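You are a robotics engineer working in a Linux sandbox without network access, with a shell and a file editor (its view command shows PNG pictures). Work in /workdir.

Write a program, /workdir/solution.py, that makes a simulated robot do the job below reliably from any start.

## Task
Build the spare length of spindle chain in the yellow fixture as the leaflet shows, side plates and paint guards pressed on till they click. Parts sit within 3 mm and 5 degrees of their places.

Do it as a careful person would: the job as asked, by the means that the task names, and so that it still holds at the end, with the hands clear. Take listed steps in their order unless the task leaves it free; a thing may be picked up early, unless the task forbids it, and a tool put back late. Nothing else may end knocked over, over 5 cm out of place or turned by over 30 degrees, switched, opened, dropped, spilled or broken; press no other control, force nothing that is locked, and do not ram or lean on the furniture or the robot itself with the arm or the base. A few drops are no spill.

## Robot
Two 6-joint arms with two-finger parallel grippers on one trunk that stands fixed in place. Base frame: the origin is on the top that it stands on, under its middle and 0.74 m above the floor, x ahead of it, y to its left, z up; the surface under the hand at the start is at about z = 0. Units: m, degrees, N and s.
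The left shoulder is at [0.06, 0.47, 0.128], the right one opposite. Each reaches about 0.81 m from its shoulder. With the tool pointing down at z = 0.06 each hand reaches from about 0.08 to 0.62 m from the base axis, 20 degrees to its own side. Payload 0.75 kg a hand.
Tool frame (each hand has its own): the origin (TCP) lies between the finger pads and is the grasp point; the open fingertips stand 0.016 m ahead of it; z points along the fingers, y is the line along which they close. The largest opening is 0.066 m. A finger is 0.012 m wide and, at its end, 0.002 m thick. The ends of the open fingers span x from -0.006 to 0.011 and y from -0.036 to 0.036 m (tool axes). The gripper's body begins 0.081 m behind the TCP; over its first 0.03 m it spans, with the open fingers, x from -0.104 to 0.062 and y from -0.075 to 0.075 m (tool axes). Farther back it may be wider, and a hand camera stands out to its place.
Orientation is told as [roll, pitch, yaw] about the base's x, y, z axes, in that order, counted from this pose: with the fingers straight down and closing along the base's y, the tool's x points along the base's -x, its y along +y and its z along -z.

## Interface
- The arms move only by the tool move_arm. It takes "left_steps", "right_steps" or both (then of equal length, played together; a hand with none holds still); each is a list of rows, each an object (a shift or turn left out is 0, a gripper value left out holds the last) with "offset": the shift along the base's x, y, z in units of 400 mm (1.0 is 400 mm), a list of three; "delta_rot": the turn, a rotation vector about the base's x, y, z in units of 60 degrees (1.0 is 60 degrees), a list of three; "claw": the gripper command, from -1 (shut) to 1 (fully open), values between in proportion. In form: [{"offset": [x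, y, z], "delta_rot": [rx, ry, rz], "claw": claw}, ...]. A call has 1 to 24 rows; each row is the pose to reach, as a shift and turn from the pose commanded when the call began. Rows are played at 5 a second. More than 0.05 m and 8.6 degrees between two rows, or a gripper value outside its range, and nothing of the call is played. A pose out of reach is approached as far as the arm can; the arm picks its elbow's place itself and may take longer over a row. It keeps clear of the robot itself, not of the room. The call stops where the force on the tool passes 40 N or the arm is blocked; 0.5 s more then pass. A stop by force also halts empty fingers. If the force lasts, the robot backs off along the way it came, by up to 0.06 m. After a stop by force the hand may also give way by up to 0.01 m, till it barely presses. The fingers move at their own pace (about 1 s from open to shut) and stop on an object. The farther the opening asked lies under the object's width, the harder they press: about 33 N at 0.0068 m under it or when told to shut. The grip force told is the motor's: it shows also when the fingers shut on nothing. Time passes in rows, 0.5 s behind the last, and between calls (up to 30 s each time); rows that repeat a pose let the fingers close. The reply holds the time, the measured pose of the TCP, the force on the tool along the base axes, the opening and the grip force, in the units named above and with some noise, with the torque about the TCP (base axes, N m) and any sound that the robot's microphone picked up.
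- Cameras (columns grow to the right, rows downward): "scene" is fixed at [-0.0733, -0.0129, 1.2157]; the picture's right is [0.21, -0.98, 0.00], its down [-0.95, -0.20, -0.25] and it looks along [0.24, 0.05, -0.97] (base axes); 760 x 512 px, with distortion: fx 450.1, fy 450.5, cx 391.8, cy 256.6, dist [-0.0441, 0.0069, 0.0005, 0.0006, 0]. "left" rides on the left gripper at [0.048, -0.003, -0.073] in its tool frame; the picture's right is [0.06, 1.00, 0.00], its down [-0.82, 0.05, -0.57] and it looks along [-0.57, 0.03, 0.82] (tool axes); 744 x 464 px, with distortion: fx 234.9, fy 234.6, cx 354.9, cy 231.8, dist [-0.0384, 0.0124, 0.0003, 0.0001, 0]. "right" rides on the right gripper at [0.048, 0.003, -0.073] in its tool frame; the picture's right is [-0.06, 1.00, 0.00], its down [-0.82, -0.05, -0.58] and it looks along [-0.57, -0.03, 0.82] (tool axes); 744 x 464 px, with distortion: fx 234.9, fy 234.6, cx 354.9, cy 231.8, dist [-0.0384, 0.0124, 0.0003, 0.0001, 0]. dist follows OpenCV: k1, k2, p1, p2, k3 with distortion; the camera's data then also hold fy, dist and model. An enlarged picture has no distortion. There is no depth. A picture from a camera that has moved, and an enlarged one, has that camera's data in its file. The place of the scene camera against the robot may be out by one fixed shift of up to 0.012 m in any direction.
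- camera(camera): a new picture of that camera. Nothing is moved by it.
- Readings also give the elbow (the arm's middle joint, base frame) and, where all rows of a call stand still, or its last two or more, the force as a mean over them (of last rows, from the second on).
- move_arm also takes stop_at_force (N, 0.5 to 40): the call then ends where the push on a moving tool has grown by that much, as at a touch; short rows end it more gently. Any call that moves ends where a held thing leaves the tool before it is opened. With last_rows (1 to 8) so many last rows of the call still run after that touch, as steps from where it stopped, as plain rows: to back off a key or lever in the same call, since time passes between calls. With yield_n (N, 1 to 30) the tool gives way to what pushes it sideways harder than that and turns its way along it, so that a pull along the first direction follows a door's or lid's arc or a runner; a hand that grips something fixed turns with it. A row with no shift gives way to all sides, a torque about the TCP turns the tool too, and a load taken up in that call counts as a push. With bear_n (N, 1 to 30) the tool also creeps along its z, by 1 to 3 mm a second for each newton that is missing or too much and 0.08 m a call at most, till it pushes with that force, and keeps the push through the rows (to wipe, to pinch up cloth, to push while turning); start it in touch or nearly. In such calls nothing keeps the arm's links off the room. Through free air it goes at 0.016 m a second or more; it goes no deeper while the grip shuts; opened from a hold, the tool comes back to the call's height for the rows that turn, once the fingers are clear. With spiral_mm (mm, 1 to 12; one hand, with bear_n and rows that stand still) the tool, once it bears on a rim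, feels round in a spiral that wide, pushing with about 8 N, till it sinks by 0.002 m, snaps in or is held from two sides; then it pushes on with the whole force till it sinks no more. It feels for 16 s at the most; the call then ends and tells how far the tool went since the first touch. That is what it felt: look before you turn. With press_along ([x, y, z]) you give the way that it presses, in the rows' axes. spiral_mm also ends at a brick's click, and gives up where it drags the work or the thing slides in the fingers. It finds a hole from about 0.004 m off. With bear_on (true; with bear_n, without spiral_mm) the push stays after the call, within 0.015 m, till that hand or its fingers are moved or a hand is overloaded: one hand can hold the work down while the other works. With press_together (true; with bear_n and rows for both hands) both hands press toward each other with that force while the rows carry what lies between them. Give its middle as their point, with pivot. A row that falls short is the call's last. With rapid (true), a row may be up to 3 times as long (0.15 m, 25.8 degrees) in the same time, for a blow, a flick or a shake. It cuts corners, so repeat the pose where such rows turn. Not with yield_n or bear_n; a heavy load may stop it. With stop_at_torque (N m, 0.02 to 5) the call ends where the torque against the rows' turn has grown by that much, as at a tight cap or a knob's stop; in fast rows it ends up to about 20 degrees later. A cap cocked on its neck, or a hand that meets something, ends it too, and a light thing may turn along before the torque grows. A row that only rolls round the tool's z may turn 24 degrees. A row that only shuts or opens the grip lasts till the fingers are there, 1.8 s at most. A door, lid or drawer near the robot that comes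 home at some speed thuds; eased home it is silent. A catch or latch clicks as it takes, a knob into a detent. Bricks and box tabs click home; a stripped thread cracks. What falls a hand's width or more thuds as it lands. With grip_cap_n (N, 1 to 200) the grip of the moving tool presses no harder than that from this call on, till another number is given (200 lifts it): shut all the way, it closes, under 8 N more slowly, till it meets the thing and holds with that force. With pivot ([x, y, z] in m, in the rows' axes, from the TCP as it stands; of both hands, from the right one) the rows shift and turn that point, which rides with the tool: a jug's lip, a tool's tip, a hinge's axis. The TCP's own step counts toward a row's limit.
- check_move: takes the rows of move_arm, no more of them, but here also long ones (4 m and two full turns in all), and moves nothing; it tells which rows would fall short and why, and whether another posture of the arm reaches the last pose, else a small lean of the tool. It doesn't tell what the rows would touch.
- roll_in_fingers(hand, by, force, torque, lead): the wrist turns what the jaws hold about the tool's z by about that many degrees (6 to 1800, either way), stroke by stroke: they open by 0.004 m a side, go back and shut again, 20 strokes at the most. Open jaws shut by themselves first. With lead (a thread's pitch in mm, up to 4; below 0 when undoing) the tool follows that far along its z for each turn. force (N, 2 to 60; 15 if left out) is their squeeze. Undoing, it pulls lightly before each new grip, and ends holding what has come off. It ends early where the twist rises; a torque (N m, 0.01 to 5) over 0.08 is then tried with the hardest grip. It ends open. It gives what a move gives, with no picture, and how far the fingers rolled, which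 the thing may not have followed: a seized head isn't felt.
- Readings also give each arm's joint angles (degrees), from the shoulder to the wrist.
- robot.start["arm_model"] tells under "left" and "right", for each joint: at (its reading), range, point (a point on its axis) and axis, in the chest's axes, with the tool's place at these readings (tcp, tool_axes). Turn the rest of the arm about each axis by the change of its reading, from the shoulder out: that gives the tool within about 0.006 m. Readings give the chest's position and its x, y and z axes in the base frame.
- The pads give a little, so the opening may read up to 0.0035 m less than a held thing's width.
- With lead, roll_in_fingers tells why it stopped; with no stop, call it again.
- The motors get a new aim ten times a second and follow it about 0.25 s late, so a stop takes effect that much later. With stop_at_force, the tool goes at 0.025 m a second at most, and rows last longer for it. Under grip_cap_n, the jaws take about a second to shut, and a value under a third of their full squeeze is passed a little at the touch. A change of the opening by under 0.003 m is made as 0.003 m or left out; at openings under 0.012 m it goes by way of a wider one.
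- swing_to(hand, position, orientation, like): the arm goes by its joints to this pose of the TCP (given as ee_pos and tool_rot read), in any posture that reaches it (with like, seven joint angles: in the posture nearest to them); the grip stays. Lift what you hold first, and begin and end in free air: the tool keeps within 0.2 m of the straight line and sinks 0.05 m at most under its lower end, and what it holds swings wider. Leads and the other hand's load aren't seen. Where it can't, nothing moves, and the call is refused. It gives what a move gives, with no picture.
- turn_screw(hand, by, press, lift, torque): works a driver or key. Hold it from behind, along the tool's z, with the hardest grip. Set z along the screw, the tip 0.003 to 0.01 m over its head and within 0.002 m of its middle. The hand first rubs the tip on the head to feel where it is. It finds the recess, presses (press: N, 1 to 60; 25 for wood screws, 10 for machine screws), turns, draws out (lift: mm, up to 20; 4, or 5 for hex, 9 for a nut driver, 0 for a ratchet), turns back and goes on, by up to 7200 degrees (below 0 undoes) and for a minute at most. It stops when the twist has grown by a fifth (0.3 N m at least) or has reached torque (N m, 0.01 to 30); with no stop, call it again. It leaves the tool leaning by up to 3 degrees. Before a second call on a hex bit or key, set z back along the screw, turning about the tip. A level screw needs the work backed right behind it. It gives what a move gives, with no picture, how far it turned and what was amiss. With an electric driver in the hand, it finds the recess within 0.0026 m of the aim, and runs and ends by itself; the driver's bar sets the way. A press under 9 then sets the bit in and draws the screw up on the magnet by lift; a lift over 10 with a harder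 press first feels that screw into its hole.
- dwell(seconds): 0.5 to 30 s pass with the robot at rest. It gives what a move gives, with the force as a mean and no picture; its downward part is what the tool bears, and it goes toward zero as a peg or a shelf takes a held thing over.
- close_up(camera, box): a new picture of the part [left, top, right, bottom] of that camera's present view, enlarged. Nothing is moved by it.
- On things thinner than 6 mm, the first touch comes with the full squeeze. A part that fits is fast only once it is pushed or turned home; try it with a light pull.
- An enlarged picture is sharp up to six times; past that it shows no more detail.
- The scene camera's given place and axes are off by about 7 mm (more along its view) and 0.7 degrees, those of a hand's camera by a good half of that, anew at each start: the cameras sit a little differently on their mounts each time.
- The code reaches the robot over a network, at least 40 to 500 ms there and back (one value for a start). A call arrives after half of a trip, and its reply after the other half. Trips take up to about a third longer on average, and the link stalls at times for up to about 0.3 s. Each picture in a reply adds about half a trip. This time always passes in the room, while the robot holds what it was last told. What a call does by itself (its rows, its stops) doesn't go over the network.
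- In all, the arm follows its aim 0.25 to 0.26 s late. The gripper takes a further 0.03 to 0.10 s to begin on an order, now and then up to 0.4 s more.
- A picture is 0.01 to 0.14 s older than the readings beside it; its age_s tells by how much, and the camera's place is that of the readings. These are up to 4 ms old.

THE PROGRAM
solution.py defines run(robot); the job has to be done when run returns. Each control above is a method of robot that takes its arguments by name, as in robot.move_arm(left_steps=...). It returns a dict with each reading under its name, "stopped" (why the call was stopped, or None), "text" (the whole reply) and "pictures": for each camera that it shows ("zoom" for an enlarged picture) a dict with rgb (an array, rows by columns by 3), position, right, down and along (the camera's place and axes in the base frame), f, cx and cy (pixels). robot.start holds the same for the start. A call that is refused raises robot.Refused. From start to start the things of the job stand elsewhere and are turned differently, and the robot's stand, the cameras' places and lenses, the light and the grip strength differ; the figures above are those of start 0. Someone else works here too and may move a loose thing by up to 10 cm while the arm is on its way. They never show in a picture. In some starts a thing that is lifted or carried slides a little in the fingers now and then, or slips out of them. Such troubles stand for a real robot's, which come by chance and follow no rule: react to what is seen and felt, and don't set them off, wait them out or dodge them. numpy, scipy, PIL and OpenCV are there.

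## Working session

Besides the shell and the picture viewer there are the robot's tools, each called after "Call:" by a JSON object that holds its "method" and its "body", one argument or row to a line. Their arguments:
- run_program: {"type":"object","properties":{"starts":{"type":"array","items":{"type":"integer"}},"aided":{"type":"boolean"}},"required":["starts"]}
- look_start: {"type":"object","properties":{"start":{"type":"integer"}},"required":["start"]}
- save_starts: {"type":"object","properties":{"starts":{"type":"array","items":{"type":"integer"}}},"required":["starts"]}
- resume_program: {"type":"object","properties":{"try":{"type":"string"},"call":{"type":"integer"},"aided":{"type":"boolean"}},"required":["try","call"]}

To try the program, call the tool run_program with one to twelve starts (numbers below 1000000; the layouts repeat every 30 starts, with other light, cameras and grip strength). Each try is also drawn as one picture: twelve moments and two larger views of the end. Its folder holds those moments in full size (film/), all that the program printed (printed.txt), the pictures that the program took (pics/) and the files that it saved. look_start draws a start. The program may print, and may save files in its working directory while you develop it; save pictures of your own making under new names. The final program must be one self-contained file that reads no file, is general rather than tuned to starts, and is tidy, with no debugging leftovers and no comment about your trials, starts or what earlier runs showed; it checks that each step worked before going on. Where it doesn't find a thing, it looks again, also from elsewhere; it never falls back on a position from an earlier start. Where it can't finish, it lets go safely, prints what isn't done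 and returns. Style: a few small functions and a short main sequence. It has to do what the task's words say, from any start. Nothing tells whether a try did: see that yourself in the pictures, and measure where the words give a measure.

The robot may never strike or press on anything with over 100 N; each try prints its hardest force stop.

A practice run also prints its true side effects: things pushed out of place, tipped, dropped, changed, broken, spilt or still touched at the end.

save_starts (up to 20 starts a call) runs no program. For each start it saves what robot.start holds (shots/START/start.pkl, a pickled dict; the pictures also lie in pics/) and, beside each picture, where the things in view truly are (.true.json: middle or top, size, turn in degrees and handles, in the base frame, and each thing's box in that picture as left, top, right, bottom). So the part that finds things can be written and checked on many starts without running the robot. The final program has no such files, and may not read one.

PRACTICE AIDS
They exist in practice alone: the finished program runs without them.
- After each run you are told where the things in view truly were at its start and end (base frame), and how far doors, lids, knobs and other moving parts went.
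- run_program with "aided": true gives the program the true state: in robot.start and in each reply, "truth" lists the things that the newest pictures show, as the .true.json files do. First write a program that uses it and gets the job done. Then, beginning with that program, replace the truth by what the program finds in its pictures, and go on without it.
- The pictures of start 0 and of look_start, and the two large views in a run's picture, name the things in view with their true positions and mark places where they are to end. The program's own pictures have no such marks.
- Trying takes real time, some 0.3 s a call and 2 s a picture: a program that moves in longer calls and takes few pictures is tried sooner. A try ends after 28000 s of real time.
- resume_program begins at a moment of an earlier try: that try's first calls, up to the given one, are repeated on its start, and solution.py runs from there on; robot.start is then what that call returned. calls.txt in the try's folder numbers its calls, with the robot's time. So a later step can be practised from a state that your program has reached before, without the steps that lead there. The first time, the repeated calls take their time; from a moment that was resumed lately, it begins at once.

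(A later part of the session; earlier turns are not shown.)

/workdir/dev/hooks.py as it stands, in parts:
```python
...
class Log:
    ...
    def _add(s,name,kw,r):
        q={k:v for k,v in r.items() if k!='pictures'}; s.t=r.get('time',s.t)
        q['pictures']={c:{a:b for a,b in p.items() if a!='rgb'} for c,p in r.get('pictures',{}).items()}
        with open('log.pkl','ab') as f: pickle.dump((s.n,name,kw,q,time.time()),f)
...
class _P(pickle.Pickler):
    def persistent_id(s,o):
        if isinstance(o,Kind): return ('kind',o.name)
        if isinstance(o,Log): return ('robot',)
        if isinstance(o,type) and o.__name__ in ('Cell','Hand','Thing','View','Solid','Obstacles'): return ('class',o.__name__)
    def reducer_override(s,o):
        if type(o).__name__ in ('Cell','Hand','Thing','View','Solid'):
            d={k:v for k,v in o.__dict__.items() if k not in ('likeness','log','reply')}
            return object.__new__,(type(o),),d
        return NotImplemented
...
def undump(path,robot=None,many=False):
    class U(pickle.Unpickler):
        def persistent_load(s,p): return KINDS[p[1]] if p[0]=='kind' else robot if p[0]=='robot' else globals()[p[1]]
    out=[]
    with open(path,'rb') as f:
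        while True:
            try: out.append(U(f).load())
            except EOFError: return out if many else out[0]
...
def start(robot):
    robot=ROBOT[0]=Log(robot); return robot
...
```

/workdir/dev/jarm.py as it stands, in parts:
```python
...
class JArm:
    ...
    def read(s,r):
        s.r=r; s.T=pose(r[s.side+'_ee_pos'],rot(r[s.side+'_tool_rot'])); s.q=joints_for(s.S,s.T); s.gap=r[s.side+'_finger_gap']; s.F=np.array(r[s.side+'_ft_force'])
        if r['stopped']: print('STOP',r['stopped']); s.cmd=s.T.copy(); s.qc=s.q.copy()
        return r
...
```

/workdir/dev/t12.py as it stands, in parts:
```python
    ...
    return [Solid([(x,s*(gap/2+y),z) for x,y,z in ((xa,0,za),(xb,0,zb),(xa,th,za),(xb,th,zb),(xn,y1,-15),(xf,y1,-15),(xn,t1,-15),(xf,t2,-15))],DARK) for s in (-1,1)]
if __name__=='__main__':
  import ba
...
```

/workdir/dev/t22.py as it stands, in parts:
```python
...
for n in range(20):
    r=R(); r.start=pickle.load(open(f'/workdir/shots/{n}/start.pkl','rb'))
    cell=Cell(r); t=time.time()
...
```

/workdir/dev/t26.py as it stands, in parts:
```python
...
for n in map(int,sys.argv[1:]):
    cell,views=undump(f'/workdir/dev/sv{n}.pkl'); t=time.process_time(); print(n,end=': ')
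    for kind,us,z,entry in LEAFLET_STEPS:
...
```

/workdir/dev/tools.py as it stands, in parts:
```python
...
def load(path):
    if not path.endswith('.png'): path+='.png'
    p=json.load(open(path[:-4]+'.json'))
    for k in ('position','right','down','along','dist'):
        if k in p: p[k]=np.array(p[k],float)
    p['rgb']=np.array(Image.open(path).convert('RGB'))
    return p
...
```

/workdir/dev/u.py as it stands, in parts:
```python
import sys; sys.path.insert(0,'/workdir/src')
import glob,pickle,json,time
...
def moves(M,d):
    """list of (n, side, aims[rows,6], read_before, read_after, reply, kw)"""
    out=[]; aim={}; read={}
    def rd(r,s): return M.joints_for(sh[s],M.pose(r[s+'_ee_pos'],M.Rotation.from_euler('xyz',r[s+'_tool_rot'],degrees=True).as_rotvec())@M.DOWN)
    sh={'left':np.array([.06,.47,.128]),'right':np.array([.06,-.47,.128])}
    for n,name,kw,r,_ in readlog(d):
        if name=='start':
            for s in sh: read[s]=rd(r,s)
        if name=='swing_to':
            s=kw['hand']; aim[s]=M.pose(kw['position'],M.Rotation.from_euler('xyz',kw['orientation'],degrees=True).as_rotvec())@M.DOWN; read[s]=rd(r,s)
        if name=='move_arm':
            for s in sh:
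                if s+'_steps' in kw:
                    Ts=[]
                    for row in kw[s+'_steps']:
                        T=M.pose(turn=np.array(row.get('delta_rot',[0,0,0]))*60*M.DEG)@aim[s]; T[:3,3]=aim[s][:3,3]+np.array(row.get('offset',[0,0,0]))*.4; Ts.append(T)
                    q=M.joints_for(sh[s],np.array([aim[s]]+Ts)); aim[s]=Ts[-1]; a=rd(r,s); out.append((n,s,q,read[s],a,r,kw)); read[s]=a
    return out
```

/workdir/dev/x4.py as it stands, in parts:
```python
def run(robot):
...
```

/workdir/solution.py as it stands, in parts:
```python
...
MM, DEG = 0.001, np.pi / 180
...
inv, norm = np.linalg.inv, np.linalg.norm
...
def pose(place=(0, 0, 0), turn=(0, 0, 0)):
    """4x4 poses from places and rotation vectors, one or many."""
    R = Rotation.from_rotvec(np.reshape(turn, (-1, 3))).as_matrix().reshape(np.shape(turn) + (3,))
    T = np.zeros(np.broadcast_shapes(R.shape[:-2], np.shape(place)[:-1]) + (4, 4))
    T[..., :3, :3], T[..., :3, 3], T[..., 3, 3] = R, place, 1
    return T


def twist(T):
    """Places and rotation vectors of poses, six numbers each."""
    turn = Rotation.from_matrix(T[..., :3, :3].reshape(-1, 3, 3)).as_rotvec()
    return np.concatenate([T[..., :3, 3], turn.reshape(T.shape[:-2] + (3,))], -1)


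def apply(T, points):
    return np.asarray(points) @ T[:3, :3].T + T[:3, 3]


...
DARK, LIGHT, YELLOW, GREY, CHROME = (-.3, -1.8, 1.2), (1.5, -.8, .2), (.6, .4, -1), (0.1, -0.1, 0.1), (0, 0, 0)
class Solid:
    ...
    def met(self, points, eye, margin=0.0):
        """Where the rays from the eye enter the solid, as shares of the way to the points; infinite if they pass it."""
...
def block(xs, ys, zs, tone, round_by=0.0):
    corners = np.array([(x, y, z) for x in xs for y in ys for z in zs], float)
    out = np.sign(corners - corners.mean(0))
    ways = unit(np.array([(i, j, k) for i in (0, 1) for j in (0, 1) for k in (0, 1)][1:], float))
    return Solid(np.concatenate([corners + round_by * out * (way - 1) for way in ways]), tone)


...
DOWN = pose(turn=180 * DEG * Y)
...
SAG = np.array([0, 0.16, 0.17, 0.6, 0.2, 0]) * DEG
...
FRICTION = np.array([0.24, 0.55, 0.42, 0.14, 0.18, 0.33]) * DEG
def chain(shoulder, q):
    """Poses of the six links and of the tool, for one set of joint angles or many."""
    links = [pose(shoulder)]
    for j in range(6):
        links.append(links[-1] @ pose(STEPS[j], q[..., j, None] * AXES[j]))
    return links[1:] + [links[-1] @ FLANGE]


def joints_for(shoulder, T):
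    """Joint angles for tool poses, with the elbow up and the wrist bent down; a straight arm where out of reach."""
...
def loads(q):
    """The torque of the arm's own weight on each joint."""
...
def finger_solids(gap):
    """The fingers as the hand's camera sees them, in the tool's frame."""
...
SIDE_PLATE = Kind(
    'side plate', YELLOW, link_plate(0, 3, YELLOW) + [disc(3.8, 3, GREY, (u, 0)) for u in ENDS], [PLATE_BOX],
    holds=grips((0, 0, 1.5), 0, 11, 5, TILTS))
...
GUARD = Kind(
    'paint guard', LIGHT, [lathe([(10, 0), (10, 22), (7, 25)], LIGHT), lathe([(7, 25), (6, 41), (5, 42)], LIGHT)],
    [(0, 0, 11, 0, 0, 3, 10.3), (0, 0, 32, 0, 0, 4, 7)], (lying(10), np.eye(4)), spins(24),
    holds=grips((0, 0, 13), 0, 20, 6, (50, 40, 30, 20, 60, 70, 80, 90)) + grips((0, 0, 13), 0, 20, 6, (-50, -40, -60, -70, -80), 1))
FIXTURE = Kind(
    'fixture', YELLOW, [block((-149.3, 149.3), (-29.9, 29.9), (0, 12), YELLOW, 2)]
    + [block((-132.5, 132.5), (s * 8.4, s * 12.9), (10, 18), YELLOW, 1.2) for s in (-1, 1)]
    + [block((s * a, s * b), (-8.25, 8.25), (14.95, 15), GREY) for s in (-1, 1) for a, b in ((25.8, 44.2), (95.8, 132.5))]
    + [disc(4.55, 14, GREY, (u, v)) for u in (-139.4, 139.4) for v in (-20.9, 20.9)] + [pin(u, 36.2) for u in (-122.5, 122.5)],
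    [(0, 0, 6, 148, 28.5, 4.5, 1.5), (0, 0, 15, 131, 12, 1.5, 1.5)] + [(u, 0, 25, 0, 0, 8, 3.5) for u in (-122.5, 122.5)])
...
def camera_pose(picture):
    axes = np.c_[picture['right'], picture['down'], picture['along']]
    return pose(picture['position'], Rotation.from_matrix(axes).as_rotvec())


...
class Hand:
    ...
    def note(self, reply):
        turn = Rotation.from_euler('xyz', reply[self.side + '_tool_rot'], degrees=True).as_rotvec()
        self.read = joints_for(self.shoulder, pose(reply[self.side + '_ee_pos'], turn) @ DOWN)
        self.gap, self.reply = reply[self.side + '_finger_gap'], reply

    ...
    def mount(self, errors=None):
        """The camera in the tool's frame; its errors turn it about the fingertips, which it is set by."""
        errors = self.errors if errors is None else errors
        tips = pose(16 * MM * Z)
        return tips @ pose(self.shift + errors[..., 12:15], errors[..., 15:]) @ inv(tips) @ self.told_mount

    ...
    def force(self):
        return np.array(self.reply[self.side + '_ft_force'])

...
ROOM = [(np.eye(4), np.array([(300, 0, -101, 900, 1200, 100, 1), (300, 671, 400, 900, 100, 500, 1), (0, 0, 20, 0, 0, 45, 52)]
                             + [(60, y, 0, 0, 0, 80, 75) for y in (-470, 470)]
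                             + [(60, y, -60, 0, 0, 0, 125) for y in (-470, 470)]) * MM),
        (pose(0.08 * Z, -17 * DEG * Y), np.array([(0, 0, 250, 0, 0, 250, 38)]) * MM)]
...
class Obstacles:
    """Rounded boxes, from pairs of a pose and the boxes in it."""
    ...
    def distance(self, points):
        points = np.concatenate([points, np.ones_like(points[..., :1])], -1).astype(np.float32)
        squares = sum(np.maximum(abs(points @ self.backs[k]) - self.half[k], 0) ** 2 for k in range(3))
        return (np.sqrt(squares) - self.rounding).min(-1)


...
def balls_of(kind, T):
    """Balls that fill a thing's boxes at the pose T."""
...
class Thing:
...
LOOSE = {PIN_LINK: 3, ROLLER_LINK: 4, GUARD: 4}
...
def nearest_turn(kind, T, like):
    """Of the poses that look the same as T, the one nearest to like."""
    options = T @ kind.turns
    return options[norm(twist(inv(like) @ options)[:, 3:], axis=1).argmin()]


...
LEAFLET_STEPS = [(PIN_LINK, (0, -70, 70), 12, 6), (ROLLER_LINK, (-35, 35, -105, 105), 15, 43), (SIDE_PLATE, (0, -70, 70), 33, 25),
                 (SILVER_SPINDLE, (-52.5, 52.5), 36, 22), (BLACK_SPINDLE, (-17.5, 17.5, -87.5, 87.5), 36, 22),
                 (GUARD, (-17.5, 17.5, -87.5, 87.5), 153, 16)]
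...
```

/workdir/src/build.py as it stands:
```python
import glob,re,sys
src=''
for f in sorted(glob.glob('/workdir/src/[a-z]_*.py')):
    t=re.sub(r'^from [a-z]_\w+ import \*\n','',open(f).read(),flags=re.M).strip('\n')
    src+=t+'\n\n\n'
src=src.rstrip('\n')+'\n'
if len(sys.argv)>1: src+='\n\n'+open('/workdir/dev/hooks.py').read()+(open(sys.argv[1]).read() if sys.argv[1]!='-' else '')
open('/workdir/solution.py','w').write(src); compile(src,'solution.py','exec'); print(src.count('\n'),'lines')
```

Call:
{"method": "run_program", "body": {
  "starts": [12,42,72,102,16]
}}

```text
start 12: the program crashed; ended at 82 s after 38 calls; force stops 0; side effects: ch pins2 is still touched; picture: runs/013_start12/film.png
truly, at the start (base frame, m): pin link middle [0.341, 0.071, 0.023], turned -130.0 degrees; pin link middle [0.136, 0.163, 0.023], turned 2.0 degrees; pin link middle [0.185, 0.114, 0.023], turned 50.0 degrees; roller link middle [0.269, 0.234, 0.009], turned 179.0 degrees; roller link middle [0.301, 0.319, 0.009], turned 85.0 degrees; roller link middle [0.297, 0.178, 0.009], turned -47.0 degrees; roller link middle [0.358, -0.007, 0.009], turned 16.0 degrees; black spindle middle [0.425, 0.011, 0.077], turned 91.0 degrees; silver spindle middle [0.43, -0.188, 0.089], turned 91.0 degrees; black spindle middle [0.426, -0.039, 0.077], turned 91.0 degrees; black spindle middle [0.427, -0.088, 0.077], turned 91.0 degrees; silver spindle middle [0.431, -0.238, 0.089], turned 91.0 degrees; black spindle middle [0.428, -0.138, 0.077], turned 91.0 degrees; side plate middle [0.119, -0.224, 0.022], turned -96.0 degrees; side plate middle [0.165, -0.228, 0.022], turned -96.0 degrees; side plate middle [0.211, -0.233, 0.022], turned -96.0 degrees
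truly, at the end (base frame, m): pin link middle [0.341, 0.071, 0.023], turned -130.0 degrees; pin link middle [0.136, 0.163, 0.023], turned 2.0 degrees; pin link middle [0.256, -0.007, 0.083], turned 90.0 degrees; roller link middle [0.269, 0.234, 0.009], turned 179.0 degrees; roller link middle [0.301, 0.319, 0.009], turned 85.0 degrees; roller link middle [0.297, 0.178, 0.009], turned -47.0 degrees; roller link middle [0.358, -0.007, 0.009], turned 16.0 degrees; black spindle middle [0.425, 0.011, 0.077], turned 91.0 degrees; silver spindle middle [0.43, -0.188, 0.089], turned 91.0 degrees; black spindle middle [0.426, -0.039, 0.077], turned 91.0 degrees; black spindle middle [0.427, -0.088, 0.077], turned 91.0 degrees; silver spindle middle [0.431, -0.238, 0.089], turned 91.0 degrees; black spindle middle [0.428, -0.138, 0.077], turned 91.0 degrees; side plate middle [0.119, -0.224, 0.022], turned -96.0 degrees; side plate middle [0.165, -0.228, 0.022], turned -96.0 degrees; side plate middle [0.211, -0.233, 0.022], turned -96.0 degrees
Traceback (most recent call last):
  File "solution.py", line 1076, in run
    dump((cell,plan,fixture,seat),'held%d.pkl'%robot.n)
    ~~~~^^^^^^^^^^^^^^^^^^^^^^^^^^^^^^^^^^^^^^^^^^^^^^^
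  File "solution.py", line 1027, in dump
    with open(path,mode) as f: _P(f).dump(obj)
                               ~~~~~~~~~~^^^^^
_pickle.PicklingError: Can't pickle <class '<run_path>.Plan'>: import of module '<run_path>' failed

start 42: the program crashed; ended at 84 s after 38 calls; force stops 0; side effects: ch pins1 is still touched; picture: runs/013_start42/film.png
truly, at the start (base frame, m): pin link middle [0.341, 0.071, 0.023], turned -130.0 degrees; pin link middle [0.136, 0.163, 0.023], turned 2.0 degrees; pin link middle [0.185, 0.114, 0.023], turned 50.0 degrees; roller link middle [0.269, 0.234, 0.009], turned 179.0 degrees; roller link middle [0.301, 0.319, 0.009], turned 85.0 degrees; roller link middle [0.297, 0.178, 0.009], turned -47.0 degrees; roller link middle [0.358, -0.007, 0.009], turned 16.0 degrees; black spindle middle [0.425, 0.011, 0.077], turned 91.0 degrees; silver spindle middle [0.43, -0.188, 0.089], turned 91.0 degrees; black spindle middle [0.426, -0.039, 0.077], turned 91.0 degrees; black spindle middle [0.427, -0.088, 0.077], turned 91.0 degrees; silver spindle middle [0.431, -0.238, 0.089], turned 91.0 degrees; black spindle middle [0.428, -0.138, 0.077], turned 91.0 degrees; side plate middle [0.119, -0.224, 0.022], turned -96.0 degrees; side plate middle [0.165, -0.228, 0.022], turned -96.0 degrees; side plate middle [0.211, -0.233, 0.022], turned -96.0 degrees
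truly, at the end (base frame, m): pin link middle [0.341, 0.071, 0.023], turned -130.0 degrees; pin link middle [0.259, -0.008, 0.085], turned 90.0 degrees; pin link middle [0.185, 0.114, 0.023], turned 50.0 degrees; roller link middle [0.269, 0.234, 0.009], turned 179.0 degrees; roller link middle [0.301, 0.319, 0.009], turned 85.0 degrees; roller link middle [0.297, 0.178, 0.009], turned -47.0 degrees; roller link middle [0.358, -0.007, 0.009], turned 16.0 degrees; black spindle middle [0.425, 0.011, 0.077], turned 91.0 degrees; silver spindle middle [0.43, -0.188, 0.089], turned 91.0 degrees; black spindle middle [0.426, -0.039, 0.077], turned 91.0 degrees; black spindle middle [0.427, -0.088, 0.077], turned 91.0 degrees; silver spindle middle [0.431, -0.238, 0.089], turned 91.0 degrees; black spindle middle [0.428, -0.138, 0.077], turned 91.0 degrees; side plate middle [0.119, -0.224, 0.022], turned -96.0 degrees; side plate middle [0.165, -0.228, 0.022], turned -96.0 degrees; side plate middle [0.211, -0.233, 0.022], turned -96.0 degrees
Traceback (most recent call last):
  File "solution.py", line 1076, in run
    dump((cell,plan,fixture,seat),'held%d.pkl'%robot.n)
    ~~~~^^^^^^^^^^^^^^^^^^^^^^^^^^^^^^^^^^^^^^^^^^^^^^^
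  File "solution.py", line 1027, in dump
    with open(path,mode) as f: _P(f).dump(obj)
                               ~~~~~~~~~~^^^^^
_pickle.PicklingError: Can't pickle <class '<run_path>.Plan'>: import of module '<run_path>' failed

start 72: the program crashed; ended at 83 s after 38 calls; force stops 0; side effects: ch pins2 is still touched; picture: runs/013_start72/film.png
truly, at the start (base frame, m): pin link middle [0.341, 0.071, 0.023], turned -130.0 degrees; pin link middle [0.136, 0.163, 0.023], turned 2.0 degrees; pin link middle [0.185, 0.113, 0.023], turned 50.0 degrees; roller link middle [0.269, 0.234, 0.009], turned 179.0 degrees; roller link middle [0.301, 0.318, 0.009], turned 85.0 degrees; roller link middle [0.297, 0.178, 0.009], turned -47.0 degrees; roller link middle [0.358, -0.007, 0.009], turned 16.0 degrees; black spindle middle [0.425, 0.011, 0.077], turned 91.0 degrees; silver spindle middle [0.43, -0.189, 0.089], turned 91.0 degrees; black spindle middle [0.426, -0.039, 0.077], turned 91.0 degrees; black spindle middle [0.427, -0.089, 0.077], turned 91.0 degrees; silver spindle middle [0.431, -0.239, 0.089], turned 91.0 degrees; black spindle middle [0.428, -0.139, 0.077], turned 91.0 degrees; side plate middle [0.119, -0.224, 0.022], turned -96.0 degrees; side plate middle [0.165, -0.229, 0.022], turned -96.0 degrees; side plate middle [0.211, -0.233, 0.022], turned -96.0 degrees
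truly, at the end (base frame, m): pin link middle [0.341, 0.071, 0.023], turned -130.0 degrees; pin link middle [0.136, 0.163, 0.023], turned 2.0 degrees; pin link middle [0.26, -0.008, 0.083], turned 90.0 degrees; roller link middle [0.269, 0.234, 0.009], turned 179.0 degrees; roller link middle [0.301, 0.318, 0.009], turned 85.0 degrees; roller link middle [0.297, 0.178, 0.009], turned -47.0 degrees; roller link middle [0.358, -0.007, 0.009], turned 16.0 degrees; black spindle middle [0.425, 0.011, 0.077], turned 91.0 degrees; silver spindle middle [0.43, -0.189, 0.089], turned 91.0 degrees; black spindle middle [0.426, -0.039, 0.077], turned 91.0 degrees; black spindle middle [0.427, -0.089, 0.077], turned 91.0 degrees; silver spindle middle [0.431, -0.239, 0.089], turned 91.0 degrees; black spindle middle [0.428, -0.139, 0.077], turned 91.0 degrees; side plate middle [0.119, -0.224, 0.022], turned -96.0 degrees; side plate middle [0.165, -0.229, 0.022], turned -96.0 degrees; side plate middle [0.211, -0.233, 0.022], turned -96.0 degrees
Traceback (most recent call last):
  File "solution.py", line 1076, in run
    dump((cell,plan,fixture,seat),'held%d.pkl'%robot.n)
    ~~~~^^^^^^^^^^^^^^^^^^^^^^^^^^^^^^^^^^^^^^^^^^^^^^^
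  File "solution.py", line 1027, in dump
    with open(path,mode) as f: _P(f).dump(obj)
                               ~~~~~~~~~~^^^^^
_pickle.PicklingError: Can't pickle <class '<run_path>.Plan'>: import of module '<run_path>' failed

start 102: the program crashed; ended at 89 s after 38 calls; force stops 0; side effects: ch pins2 is still touched; picture: runs/013_start102/film.png
truly, at the start (base frame, m): pin link middle [0.341, 0.071, 0.023], turned -130.0 degrees; pin link middle [0.136, 0.163, 0.023], turned 2.0 degrees; pin link middle [0.185, 0.113, 0.023], turned 50.0 degrees; roller link middle [0.269, 0.234, 0.009], turned 179.0 degrees; roller link middle [0.301, 0.318, 0.009], turned 85.0 degrees; roller link middle [0.297, 0.178, 0.009], turned -47.0 degrees; roller link middle [0.358, -0.007, 0.009], turned 16.0 degrees; black spindle middle [0.425, 0.011, 0.077], turned 91.0 degrees; silver spindle middle [0.43, -0.189, 0.089], turned 91.0 degrees; black spindle middle [0.426, -0.039, 0.077], turned 91.0 degrees; black spindle middle [0.427, -0.089, 0.077], turned 91.0 degrees; silver spindle middle [0.431, -0.239, 0.089], turned 91.0 degrees; black spindle middle [0.428, -0.139, 0.077], turned 91.0 degrees; side plate middle [0.119, -0.224, 0.022], turned -96.0 degrees; side plate middle [0.165, -0.229, 0.022], turned -96.0 degrees; side plate middle [0.211, -0.233, 0.022], turned -96.0 degrees
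truly, at the end (base frame, m): pin link middle [0.341, 0.071, 0.023], turned -130.0 degrees; pin link middle [0.136, 0.163, 0.023], turned 2.0 degrees; pin link middle [0.257, -0.008, 0.082], turned 90.0 degrees; roller link middle [0.269, 0.234, 0.009], turned 179.0 degrees; roller link middle [0.301, 0.318, 0.009], turned 85.0 degrees; roller link middle [0.297, 0.178, 0.009], turned -47.0 degrees; roller link middle [0.358, -0.007, 0.009], turned 16.0 degrees; black spindle middle [0.425, 0.011, 0.077], turned 91.0 degrees; silver spindle middle [0.43, -0.189, 0.089], turned 91.0 degrees; black spindle middle [0.426, -0.039, 0.077], turned 91.0 degrees; black spindle middle [0.427, -0.089, 0.077], turned 91.0 degrees; silver spindle middle [0.431, -0.239, 0.089], turned 91.0 degrees; black spindle middle [0.428, -0.139, 0.077], turned 91.0 degrees; side plate middle [0.119, -0.224, 0.022], turned -96.0 degrees; side plate middle [0.165, -0.229, 0.022], turned -96.0 degrees; side plate middle [0.211, -0.233, 0.022], turned -96.0 degrees
Traceback (most recent call last):
  File "solution.py", line 1076, in run
    dump((cell,plan,fixture,seat),'held%d.pkl'%robot.n)
    ~~~~^^^^^^^^^^^^^^^^^^^^^^^^^^^^^^^^^^^^^^^^^^^^^^^
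  File "solution.py", line 1027, in dump
    with open(path,mode) as f: _P(f).dump(obj)
                               ~~~~~~~~~~^^^^^
_pickle.PicklingError: Can't pickle <class '<run_path>.Plan'>: import of module '<run_path>' failed

start 16: the program crashed; ended at 87 s after 37 calls; force stops 0; side effects: ch pins1 is still touched; picture: runs/013_start16/film.png
truly, at the start (base frame, m): pin link middle [0.3, 0.168, 0.023], turned 166.0 degrees; pin link middle [0.133, -0.056, 0.023], turned 167.0 degrees; roller link middle [0.127, 0.014, 0.009], turned 157.0 degrees; roller link middle [0.212, 0.155, 0.009], turned 64.0 degrees; roller link middle [0.35, 0.098, 0.009], turned -132.0 degrees; roller link middle [0.266, 0.209, 0.009], turned 179.0 degrees; black spindle middle [0.387, -0.024, 0.077], turned 97.0 degrees; silver spindle middle [0.411, -0.222, 0.089], turned 97.0 degrees; black spindle middle [0.393, -0.073, 0.077], turned 97.0 degrees; black spindle middle [0.399, -0.123, 0.077], turned 97.0 degrees; silver spindle middle [0.417, -0.272, 0.089], turned 97.0 degrees; black spindle middle [0.405, -0.173, 0.077], turned 97.0 degrees; side plate middle [0.217, -0.266, 0.022], turned -75.0 degrees; side plate middle [0.262, -0.254, 0.022], turned -75.0 degrees; side plate middle [0.306, -0.242, 0.022], turned -75.0 degrees; paint guard middle [0.028, 0.193, 0.01], turned 72.0 degrees
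truly, at the end (base frame, m): pin link middle [0.3, 0.168, 0.023], turned 166.0 degrees; pin link middle [0.26, -0.007, 0.085], turned -89.0 degrees; roller link middle [0.127, 0.014, 0.009], turned 157.0 degrees; roller link middle [0.212, 0.155, 0.009], turned 64.0 degrees; roller link middle [0.35, 0.098, 0.009], turned -132.0 degrees; roller link middle [0.266, 0.209, 0.009], turned 179.0 degrees; black spindle middle [0.387, -0.024, 0.077], turned 97.0 degrees; black spindle middle [0.393, -0.073, 0.077], turned 97.0 degrees; black spindle middle [0.399, -0.123, 0.077], turned 97.0 degrees; silver spindle middle [0.417, -0.272, 0.089], turned 97.0 degrees; black spindle middle [0.405, -0.173, 0.077], turned 97.0 degrees; side plate middle [0.217, -0.266, 0.022], turned -75.0 degrees; side plate middle [0.262, -0.254, 0.022], turned -75.0 degrees; side plate middle [0.306, -0.242, 0.022], turned -75.0 degrees; paint guard middle [0.028, 0.193, 0.01], turned 72.0 degrees; paint guard middle [0.331, 0.283, 0.01], turned -146.0 degrees
Traceback (most recent call last):
  File "solution.py", line 1076, in run
    dump((cell,plan,fixture,seat),'held%d.pkl'%robot.n)
    ~~~~^^^^^^^^^^^^^^^^^^^^^^^^^^^^^^^^^^^^^^^^^^^^^^^
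  File "solution.py", line 1027, in dump
    with open(path,mode) as f: _P(f).dump(obj)
                               ~~~~~~~~~~^^^^^
_pickle.PicklingError: Can't pickle <class '<run_path>.Plan'>: import of module '<run_path>' failed
```

```bash
cd /workdir && python3 - <<'E'
s=open('dev/hooks.py').read()
s=s.replace("o.__name__ in ('Cell','Hand','Thing','View','Solid','Obstacles')","o.__module__==__name__").replace("type(o).__name__ in ('Cell','Hand','Thing','View','Solid')","type(o).__module__==__name__ and not isinstance(o,type)")
open('dev/hooks.py','w').write(s)
E
cat > dev/mock.py <<'E'
"""offline mock: python3 dev/mock.py LAYOUT [slip_prob move_prob seed]; layouts from dev/svN.pkl or shots truth"""
import sys,os; sys.path[:0]=['/workdir','/workdir/dev']
from u import *
import solution as M
from solution import *
COL={DARK:(50,54,70),LIGHT:(225,222,215),YELLOW:(190,160,50),GREY:(160,165,180),CHROME:(105,115,112),None:(30,32,34)}
class Mock:
    class Refused(Exception): pass
    def __init__(s,n,things,border,slip=0,move=0,seed=0):
        s.things=things; s.border=border; s.t=0; s.R=np.random.default_rng(seed); s.slip,s.move=slip,move; s.worst=[]
        st=pickle.load(open(f'/workdir/shots/{n}/start.pkl','rb')); s.st=st; s.T={}; s.aim={}; s.gap={}; s.held={}; s.mount={}; s.sh={}
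        for h in ('left','right'):
            s.T[h]=pose(st[h+'_ee_pos'],Rotation.from_euler('xyz',st[h+'_tool_rot'],degrees=True).as_rotvec())@DOWN; s.aim[h]=s.T[h]; s.gap[h]=.066; s.held[h]=None
            s.mount[h]=inv(s.T[h])@camera_pose(st['pictures'][h]); s.sh[h]=np.array([.06,.47 if h=='left' else -.47,.128])
        s.start={**s.reply(),'pictures':{h:s.picture(h) for h in s.T}}
    def reply(s,**k):
        r={'time':s.t,'stopped':None,'text':'','pictures':{},**k}
        for h,T in s.T.items():
            r[h+'_ee_pos']=list(T[:3,3]); r[h+'_tool_rot']=list(Rotation.from_matrix((T@inv(DOWN))[:3,:3]).as_euler('xyz',degrees=True)); r[h+'_finger_gap']=s.gap[h]; r[h+'_ft_force']=[0,0,0]; r[h+'_gripper_force']=0
        return r
    def picture(s,h,box=None):
        p=s.st['pictures'][h]; f,c=p['f'],np.array([p['cx'],p['cy']]); C=s.T[h]@s.mount[h]
        if box is not None: k=744/(box[2]-box[0]); f,c=f*k,(c-box[:2])*k
        im=np.full((464,744,3),(125,150,143),np.uint8); zb=np.full((464,744),np.inf,np.float32); E=inv(C)
        items=[(x,t.pose,None) for t in s.things for x in t.kind.solids]+[(x,s.T[h],COL[None]) for x in finger_solids(s.gap[h])]+[(s.LINE,pose(s.border*Y),None)]
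        for x,T,col in items:
            P=apply(E@T,x.points)
            if P[:,2].max()<.01: continue
            px=P[:,:2]/np.maximum(P[:,2:],.002)*f+c; lo=np.maximum(px.min(0),0).astype(int); hi=np.minimum(px.max(0)+2,(744,464)).astype(int)
            if (hi<=lo).any(): continue
            m=np.zeros((464,744),np.uint8)
            if P[:,2].min()>.002: cv2.fillConvexPoly(m,cv2.convexHull((px*16).clip(-1e6,1e6).astype(np.int32)),1,shift=4)
            else: m[:]=1
            v,u=np.nonzero(m)
            if not len(u): continue
            B=inv(E@T); d=x.met(apply(B,np.c_[(np.c_[u,v]-c)/f,np.ones(len(u))]),B[:3,3]); ok=d<zb[v,u]
            zb[v[ok],u[ok]]=d[ok]; im[v[ok],u[ok]]=col or (COL[x.tone] if x.tone else (200,200,205))
        return dict(rgb=im,position=C[:3,3],right=C[:3,0],down=C[:3,1],along=C[:3,2],f=f,cx=c[0],cy=c[1])
    LINE=block((-50,700),(-5,5),(0,.2),YELLOW)
    def camera(s,camera): s.t+=.2; return dict(time=s.t,pictures={camera:s.picture(camera)})
    def close_up(s,camera,box): s.t+=.2; return dict(time=s.t,pictures={'zoom':s.picture(camera,np.array(box))})
    def dwell(s,seconds): s.t+=seconds; return s.reply()
    def go(s,h,A):
        s.aim[h]=A; q=joints_for(s.sh[h],A); q=q+SAG*loads(q); old=joints_for(s.sh[h],s.T[h]); F=FRICTION*.9
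        s.T[h]=chain(s.sh[h],np.clip(old,q-F,q+F))[-1]
        if s.held[h]:
            t,G=s.held[h]; t.pose=s.T[h]@G; low=s.floor(t)-t.pose[2,3]
            if low>0: s.T[h]=pose(low*Z)@s.T[h]; t.pose=s.T[h]@G
    def seat(s,t):
        F=[x for x in s.things if x.kind is FIXTURE][0].pose; p=apply(inv(F),t.pose[:3,3])
        for step in LEAFLET_STEPS:
            for u in step[1]:
                if step[0] is t.kind and np.hypot(p[0]-u*MM,p[1])<4*MM and t.pose[2,2]>.95: return F@pose((u*MM,0,step[2]*MM))
    def floor(s,t):
        S=s.seat(t); return S[2,3] if S is not None else t.pose[2,3]-apply(t.pose,t.kind.points)[:,2].min()
    def lay(s,t,near):
        ob=Obstacles(ROOM[1:]+[(ROOM[0][0],ROOM[0][1][1:])]+[(x.pose,x.kind.boxes) for x in s.things if x is not t]); r=.02
        while True:
            r+=.001; rest=t.kind.rests[s.R.integers(len(t.kind.rests)) if near[2]>.03 else 0]; T=pose((*(near[:2]+s.R.uniform(-r,r,2)),0),s.R.uniform(-3,3)*Z)@rest; b=balls_of(t.kind,T)
            if (ob.distance(b[:,:3])-b[:,3]).min()>.004 and T[1,3]>s.border: t.pose=T; return
    def swing_to(s,hand,position,orientation): s.t+=1; s.go(hand,pose(position,Rotation.from_euler('xyz',orientation,degrees=True).as_rotvec())@DOWN); return s.reply()
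    def move_arm(s,left_steps=None,right_steps=None,**o):
        h,rows=('left',left_steps) if left_steps else ('right',right_steps); assert 1<=len(rows)<=24; base=last=s.aim[h]; s.t+=.7+.2*len(rows); snd={}
        for row in rows:
            A=pose(turn=np.array(row.get('delta_rot',[0,0,0]))*60*DEG)@base; A[:3,3]=base[:3,3]+np.array(row.get('offset',[0,0,0]))*.4
            d=twist(inv(last)@A); last=A
            if norm(d[:3])>.05 or norm(d[3:])>8.6*DEG: raise s.Refused('row too long')
            if 'bear_n' in o: A=pose(-.01*Z)@A
            s.go(h,A)
            if s.held[h] and norm(d[:3])>.02 and s.R.random()<s.slip:
                t=s.held[h][0]; s.held[h]=None; s.lay(t,t.pose[:3,3]); s.gap[h]=0; print('MOCK drop',t.kind.name); return s.reply(stopped='the held thing left the tool')
            if 'claw' in row:
                g=.033*(row['claw']+1); assert 0<=g<=.066
                if s.held[h] and g>s.gap[h]:
                    t=s.held[h][0]; s.held[h]=None; S=s.seat(t)
                    if S is not None: t.pose=nearest_turn(t.kind,S,t.pose)
                    else: t.pose=pose((s.floor(t)-t.pose[2,3])*Z)@t.pose
                if not s.held[h]:
                    for t in s.things if g<s.gap[h] else []:
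                        b=balls_of(t.kind,inv(s.T[h])@t.pose) if len(t.kind.holds) else np.zeros((0,4))
                        b=b[(abs(b[:,0]-.002)<.004+b[:,3]*.5)&(abs(b[:,2]-.008)<.008+b[:,3]*.5)&(abs(b[:,1])<s.gap[h]/2)]
                        if len(b) and (b[:,1]+b[:,3]).max()-(b[:,1]-b[:,3]).min()>g:
                            w=(b[:,1]+b[:,3]).max()-(b[:,1]-b[:,3]).min(); g=min((x[1] for x in t.kind.holds),key=lambda x:abs(x-w))-.001; s.held[h]=(t,inv(s.T[h])@t.pose); break
                    s.gap[h]=g
        if not s.held[h] and len(rows)>8 and s.t>80 and s.R.random()<s.move:
            c=[t for t in s.things if t.kind in LOOSE and s.seat(t) is None]
            if c: t=min(c,key=lambda t:norm(t.pose[:3,3]-s.T[h][:3,3])); s.lay(t,t.pose[:3,3]*(1,1,0)+np.r_[s.R.uniform(-.06,.06,2),0]); print('MOCK moved',t.kind.name)
        if s.held[h] and s.held[h][0].kind in (SIDE_PLATE,GUARD): snd=dict(text='sound: a click')
        return s.reply(**snd)
def layout(n):
    cell,_=undump(f'/workdir/dev/sv{n}.pkl'); return [Thing(t.kind,t.pose) for t in cell.things],cell.border
if __name__=='__main__':
    n=int(sys.argv[1]); d=f'/tmp/mock_start{n}'; os.system(f'rm -rf {d}; mkdir {d}'); os.chdir(d)
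    m=Mock(n%30,*layout(n%30),*[float(a) for a in sys.argv[2:4]],seed=n); t=time.time(); M.run(m)
    print('mock',n,'seated',sum(m.seat(t) is not None for t in m.things),'sim %.0fs real %.0fs'%(m.t,time.time()-t))
E
python3 src/build.py dev/x4.py; (python3 dev/mock.py 42 & python3 dev/mock.py 72; wait) 2>&1 | tail; grep -v measure /tmp/mock_start42/notes.txt | tail -4
```

```text
1098 lines
mock 42 seated 1 sim 137s real 41s
mock 72 seated 1 sim 147s real 41s
77 122s above off=[1.0 1.9 10.4 10.0 -3.1 0.0]
78 126s corner off=[-0.9 -1.1 0.0 -0.0 0.0 -0.0] F=[0.0 0.0 0.0]
83 131s above off=[3.6 5.0 9.9 10.0 -3.1 0.0]
84 135s corner off=[1.9 2.0 0.0 -0.0 -0.0 -0.0] F=[0.0 0.0 0.0]
```

```bash
cd /workdir && ls && wc -l src/*.py dev/*.py && cat dev/x4.py
```

```text
dev
peek.py
pics
runs
shots
solution.py
src
start0
   112 src/a_geo.py
    41 src/b_kin.py
    93 src/b_parts.py
     8 src/build.py
   206 src/c_see.py
   135 src/d_hand.py
   105 src/e_plan.py
    89 src/f_cell.py
   100 src/g_find.py
    80 src/h_take.py
    25 src/i_set.py
    33 dev/ba.py
    28 dev/ba2.py
    53 dev/base.py
    21 dev/e1.py
     2 dev/ed.py
    69 dev/hooks.py
    39 dev/jarm.py
    31 dev/kin.py
    95 dev/mock.py
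    13 dev/mont.py
    16 dev/t1.py
    30 dev/t10.py
    16 dev/t11.py
    30 dev/t12.py
    41 dev/t13.py
    12 dev/t14.py
    18 dev/t15.py
     5 dev/t16.py
    46 dev/t17.py
    18 dev/t18.py
    14 dev/t19.py
    17 dev/t2.py
     9 dev/t20.py
    21 dev/t21.py
    19 dev/t22.py
    23 dev/t23.py
    14 dev/t24.py
    31 dev/t25.py
    15 dev/t26.py
     7 dev/t27.py
     9 dev/t28.py
    10 dev/t29.py
    15 dev/t3.py
    14 dev/t30.py
    10 dev/t4.py
    18 dev/t5.py
    21 dev/t6.py
    16 dev/t7.py
    40 dev/t8.py
    33 dev/t9.py
    42 dev/tools.py
    56 dev/u.py
   203 dev/vis.py
    10 dev/x1.py
    39 dev/x2.py
    24 dev/x3.py
    32 dev/x4.py
  2372 total
def run(robot):
    robot=start(robot); cell=survey_dev(robot); n=int(os.getcwd().split('start')[-1]); method=n//30
    seat=pose((0,0,12*MM)); plan=best_plan(cell,cell.all(PIN_LINK),cell.fixture.pose@seat); take(cell,plan)
    hand=plan.hand; fixture=cell.fixture.pose; seat=inv(fixture)@plan.goal; R=np.random.default_rng(n%30)
    def goal(h,d=(0,0),turn=(0,0,0)): return fixture@seat@pose(np.array([*d,h])*MM,np.array(turn)*DEG)@inv(hand.in_hand)
    def off(): return six(inv(fixture@seat)@hand.tool()@hand.in_hand)
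    def rows(Ts): return joints_for(hand.shoulder,np.array(Ts))
    cell.move(hand,goal(45))
    fixture=measure(cell,hand,fixture,seat,np.array([6,3,1.5])*MM)
    dump((cell,plan,fixture,seat),'held%d.pkl'%robot.n)
    for k in range(8):
        hand.line(goal(20),.008)
        fixture=measure(cell,hand,fixture,seat,np.array([5,2.5,1.2])*MM)
        d=R.choice([-1,1],2)*R.uniform(.8,1.8,2); S=fixture@seat
        try:
          if method==0:
            hand.line(goal(7,d),.004); note('above',off=off())
            hand.note(robot.move_arm(**{hand.side+'_steps':[{}]*3},bear_n=6,spiral_mm=3,press_along=[0,0,-1])); note('spiral',off=off(),F=hand.force(),txt=[l for l in hand.reply['text'].split('\n') if not l.startswith(('left','right','chest','time'))])
            hand.sync()
          if method==1:
            hand.line(goal(9,d+(2,2.5),(10,-3,0)),.004); note('above',off=off())
            way=[(7,2,2.5,10),(6,2,2,10),(5.5,2,0,10),(5,2,-2,10),(4.5,2,-3,10),(3.5,2,-3,10),(3,1,-3,10),(2.7,-1,-3,10),(2.5,-3,-3,9),(2,-3,-3,7),(1,-3,-2,5),(0,-2,-2,3),(-1,-1,-1,1),(-2,0,0,0)]
            hand.play(rows([goal(z,d+(u,v),(a,-.3*a,0)) for z,u,v,a in way]),free=False); note('corner',off=off(),F=hand.force())
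          if method in (2,3):
            hand.line(goal(7,d),.004); note('above',off=off())
            N=20; a=np.arange(N)*2*np.pi/(5 if method==2 else 8); amp=np.minimum(1,(N-1-np.arange(N))/4)
            z=np.interp(np.arange(N),[0,3,N-4],[5,2,-2.5])
            push=np.array([hand.bend(S[:3,:3]@[np.cos(t),np.sin(t),0]*m*(1.5 if method==2 else 1.0),S[:3,3]) for t,m in zip(a,amp)])
            hand.play(rows([goal(h,d) for h in z]),push=push,free=False); note('wiggle',off=off(),F=hand.force())
        except Trouble as e: note(e); hand.sync()
        fixture=measure(cell,hand,fixture,seat,np.array([5,2.5,1.2])*MM)
        hand.line(raised(hand.tool(),.012),.004)
```

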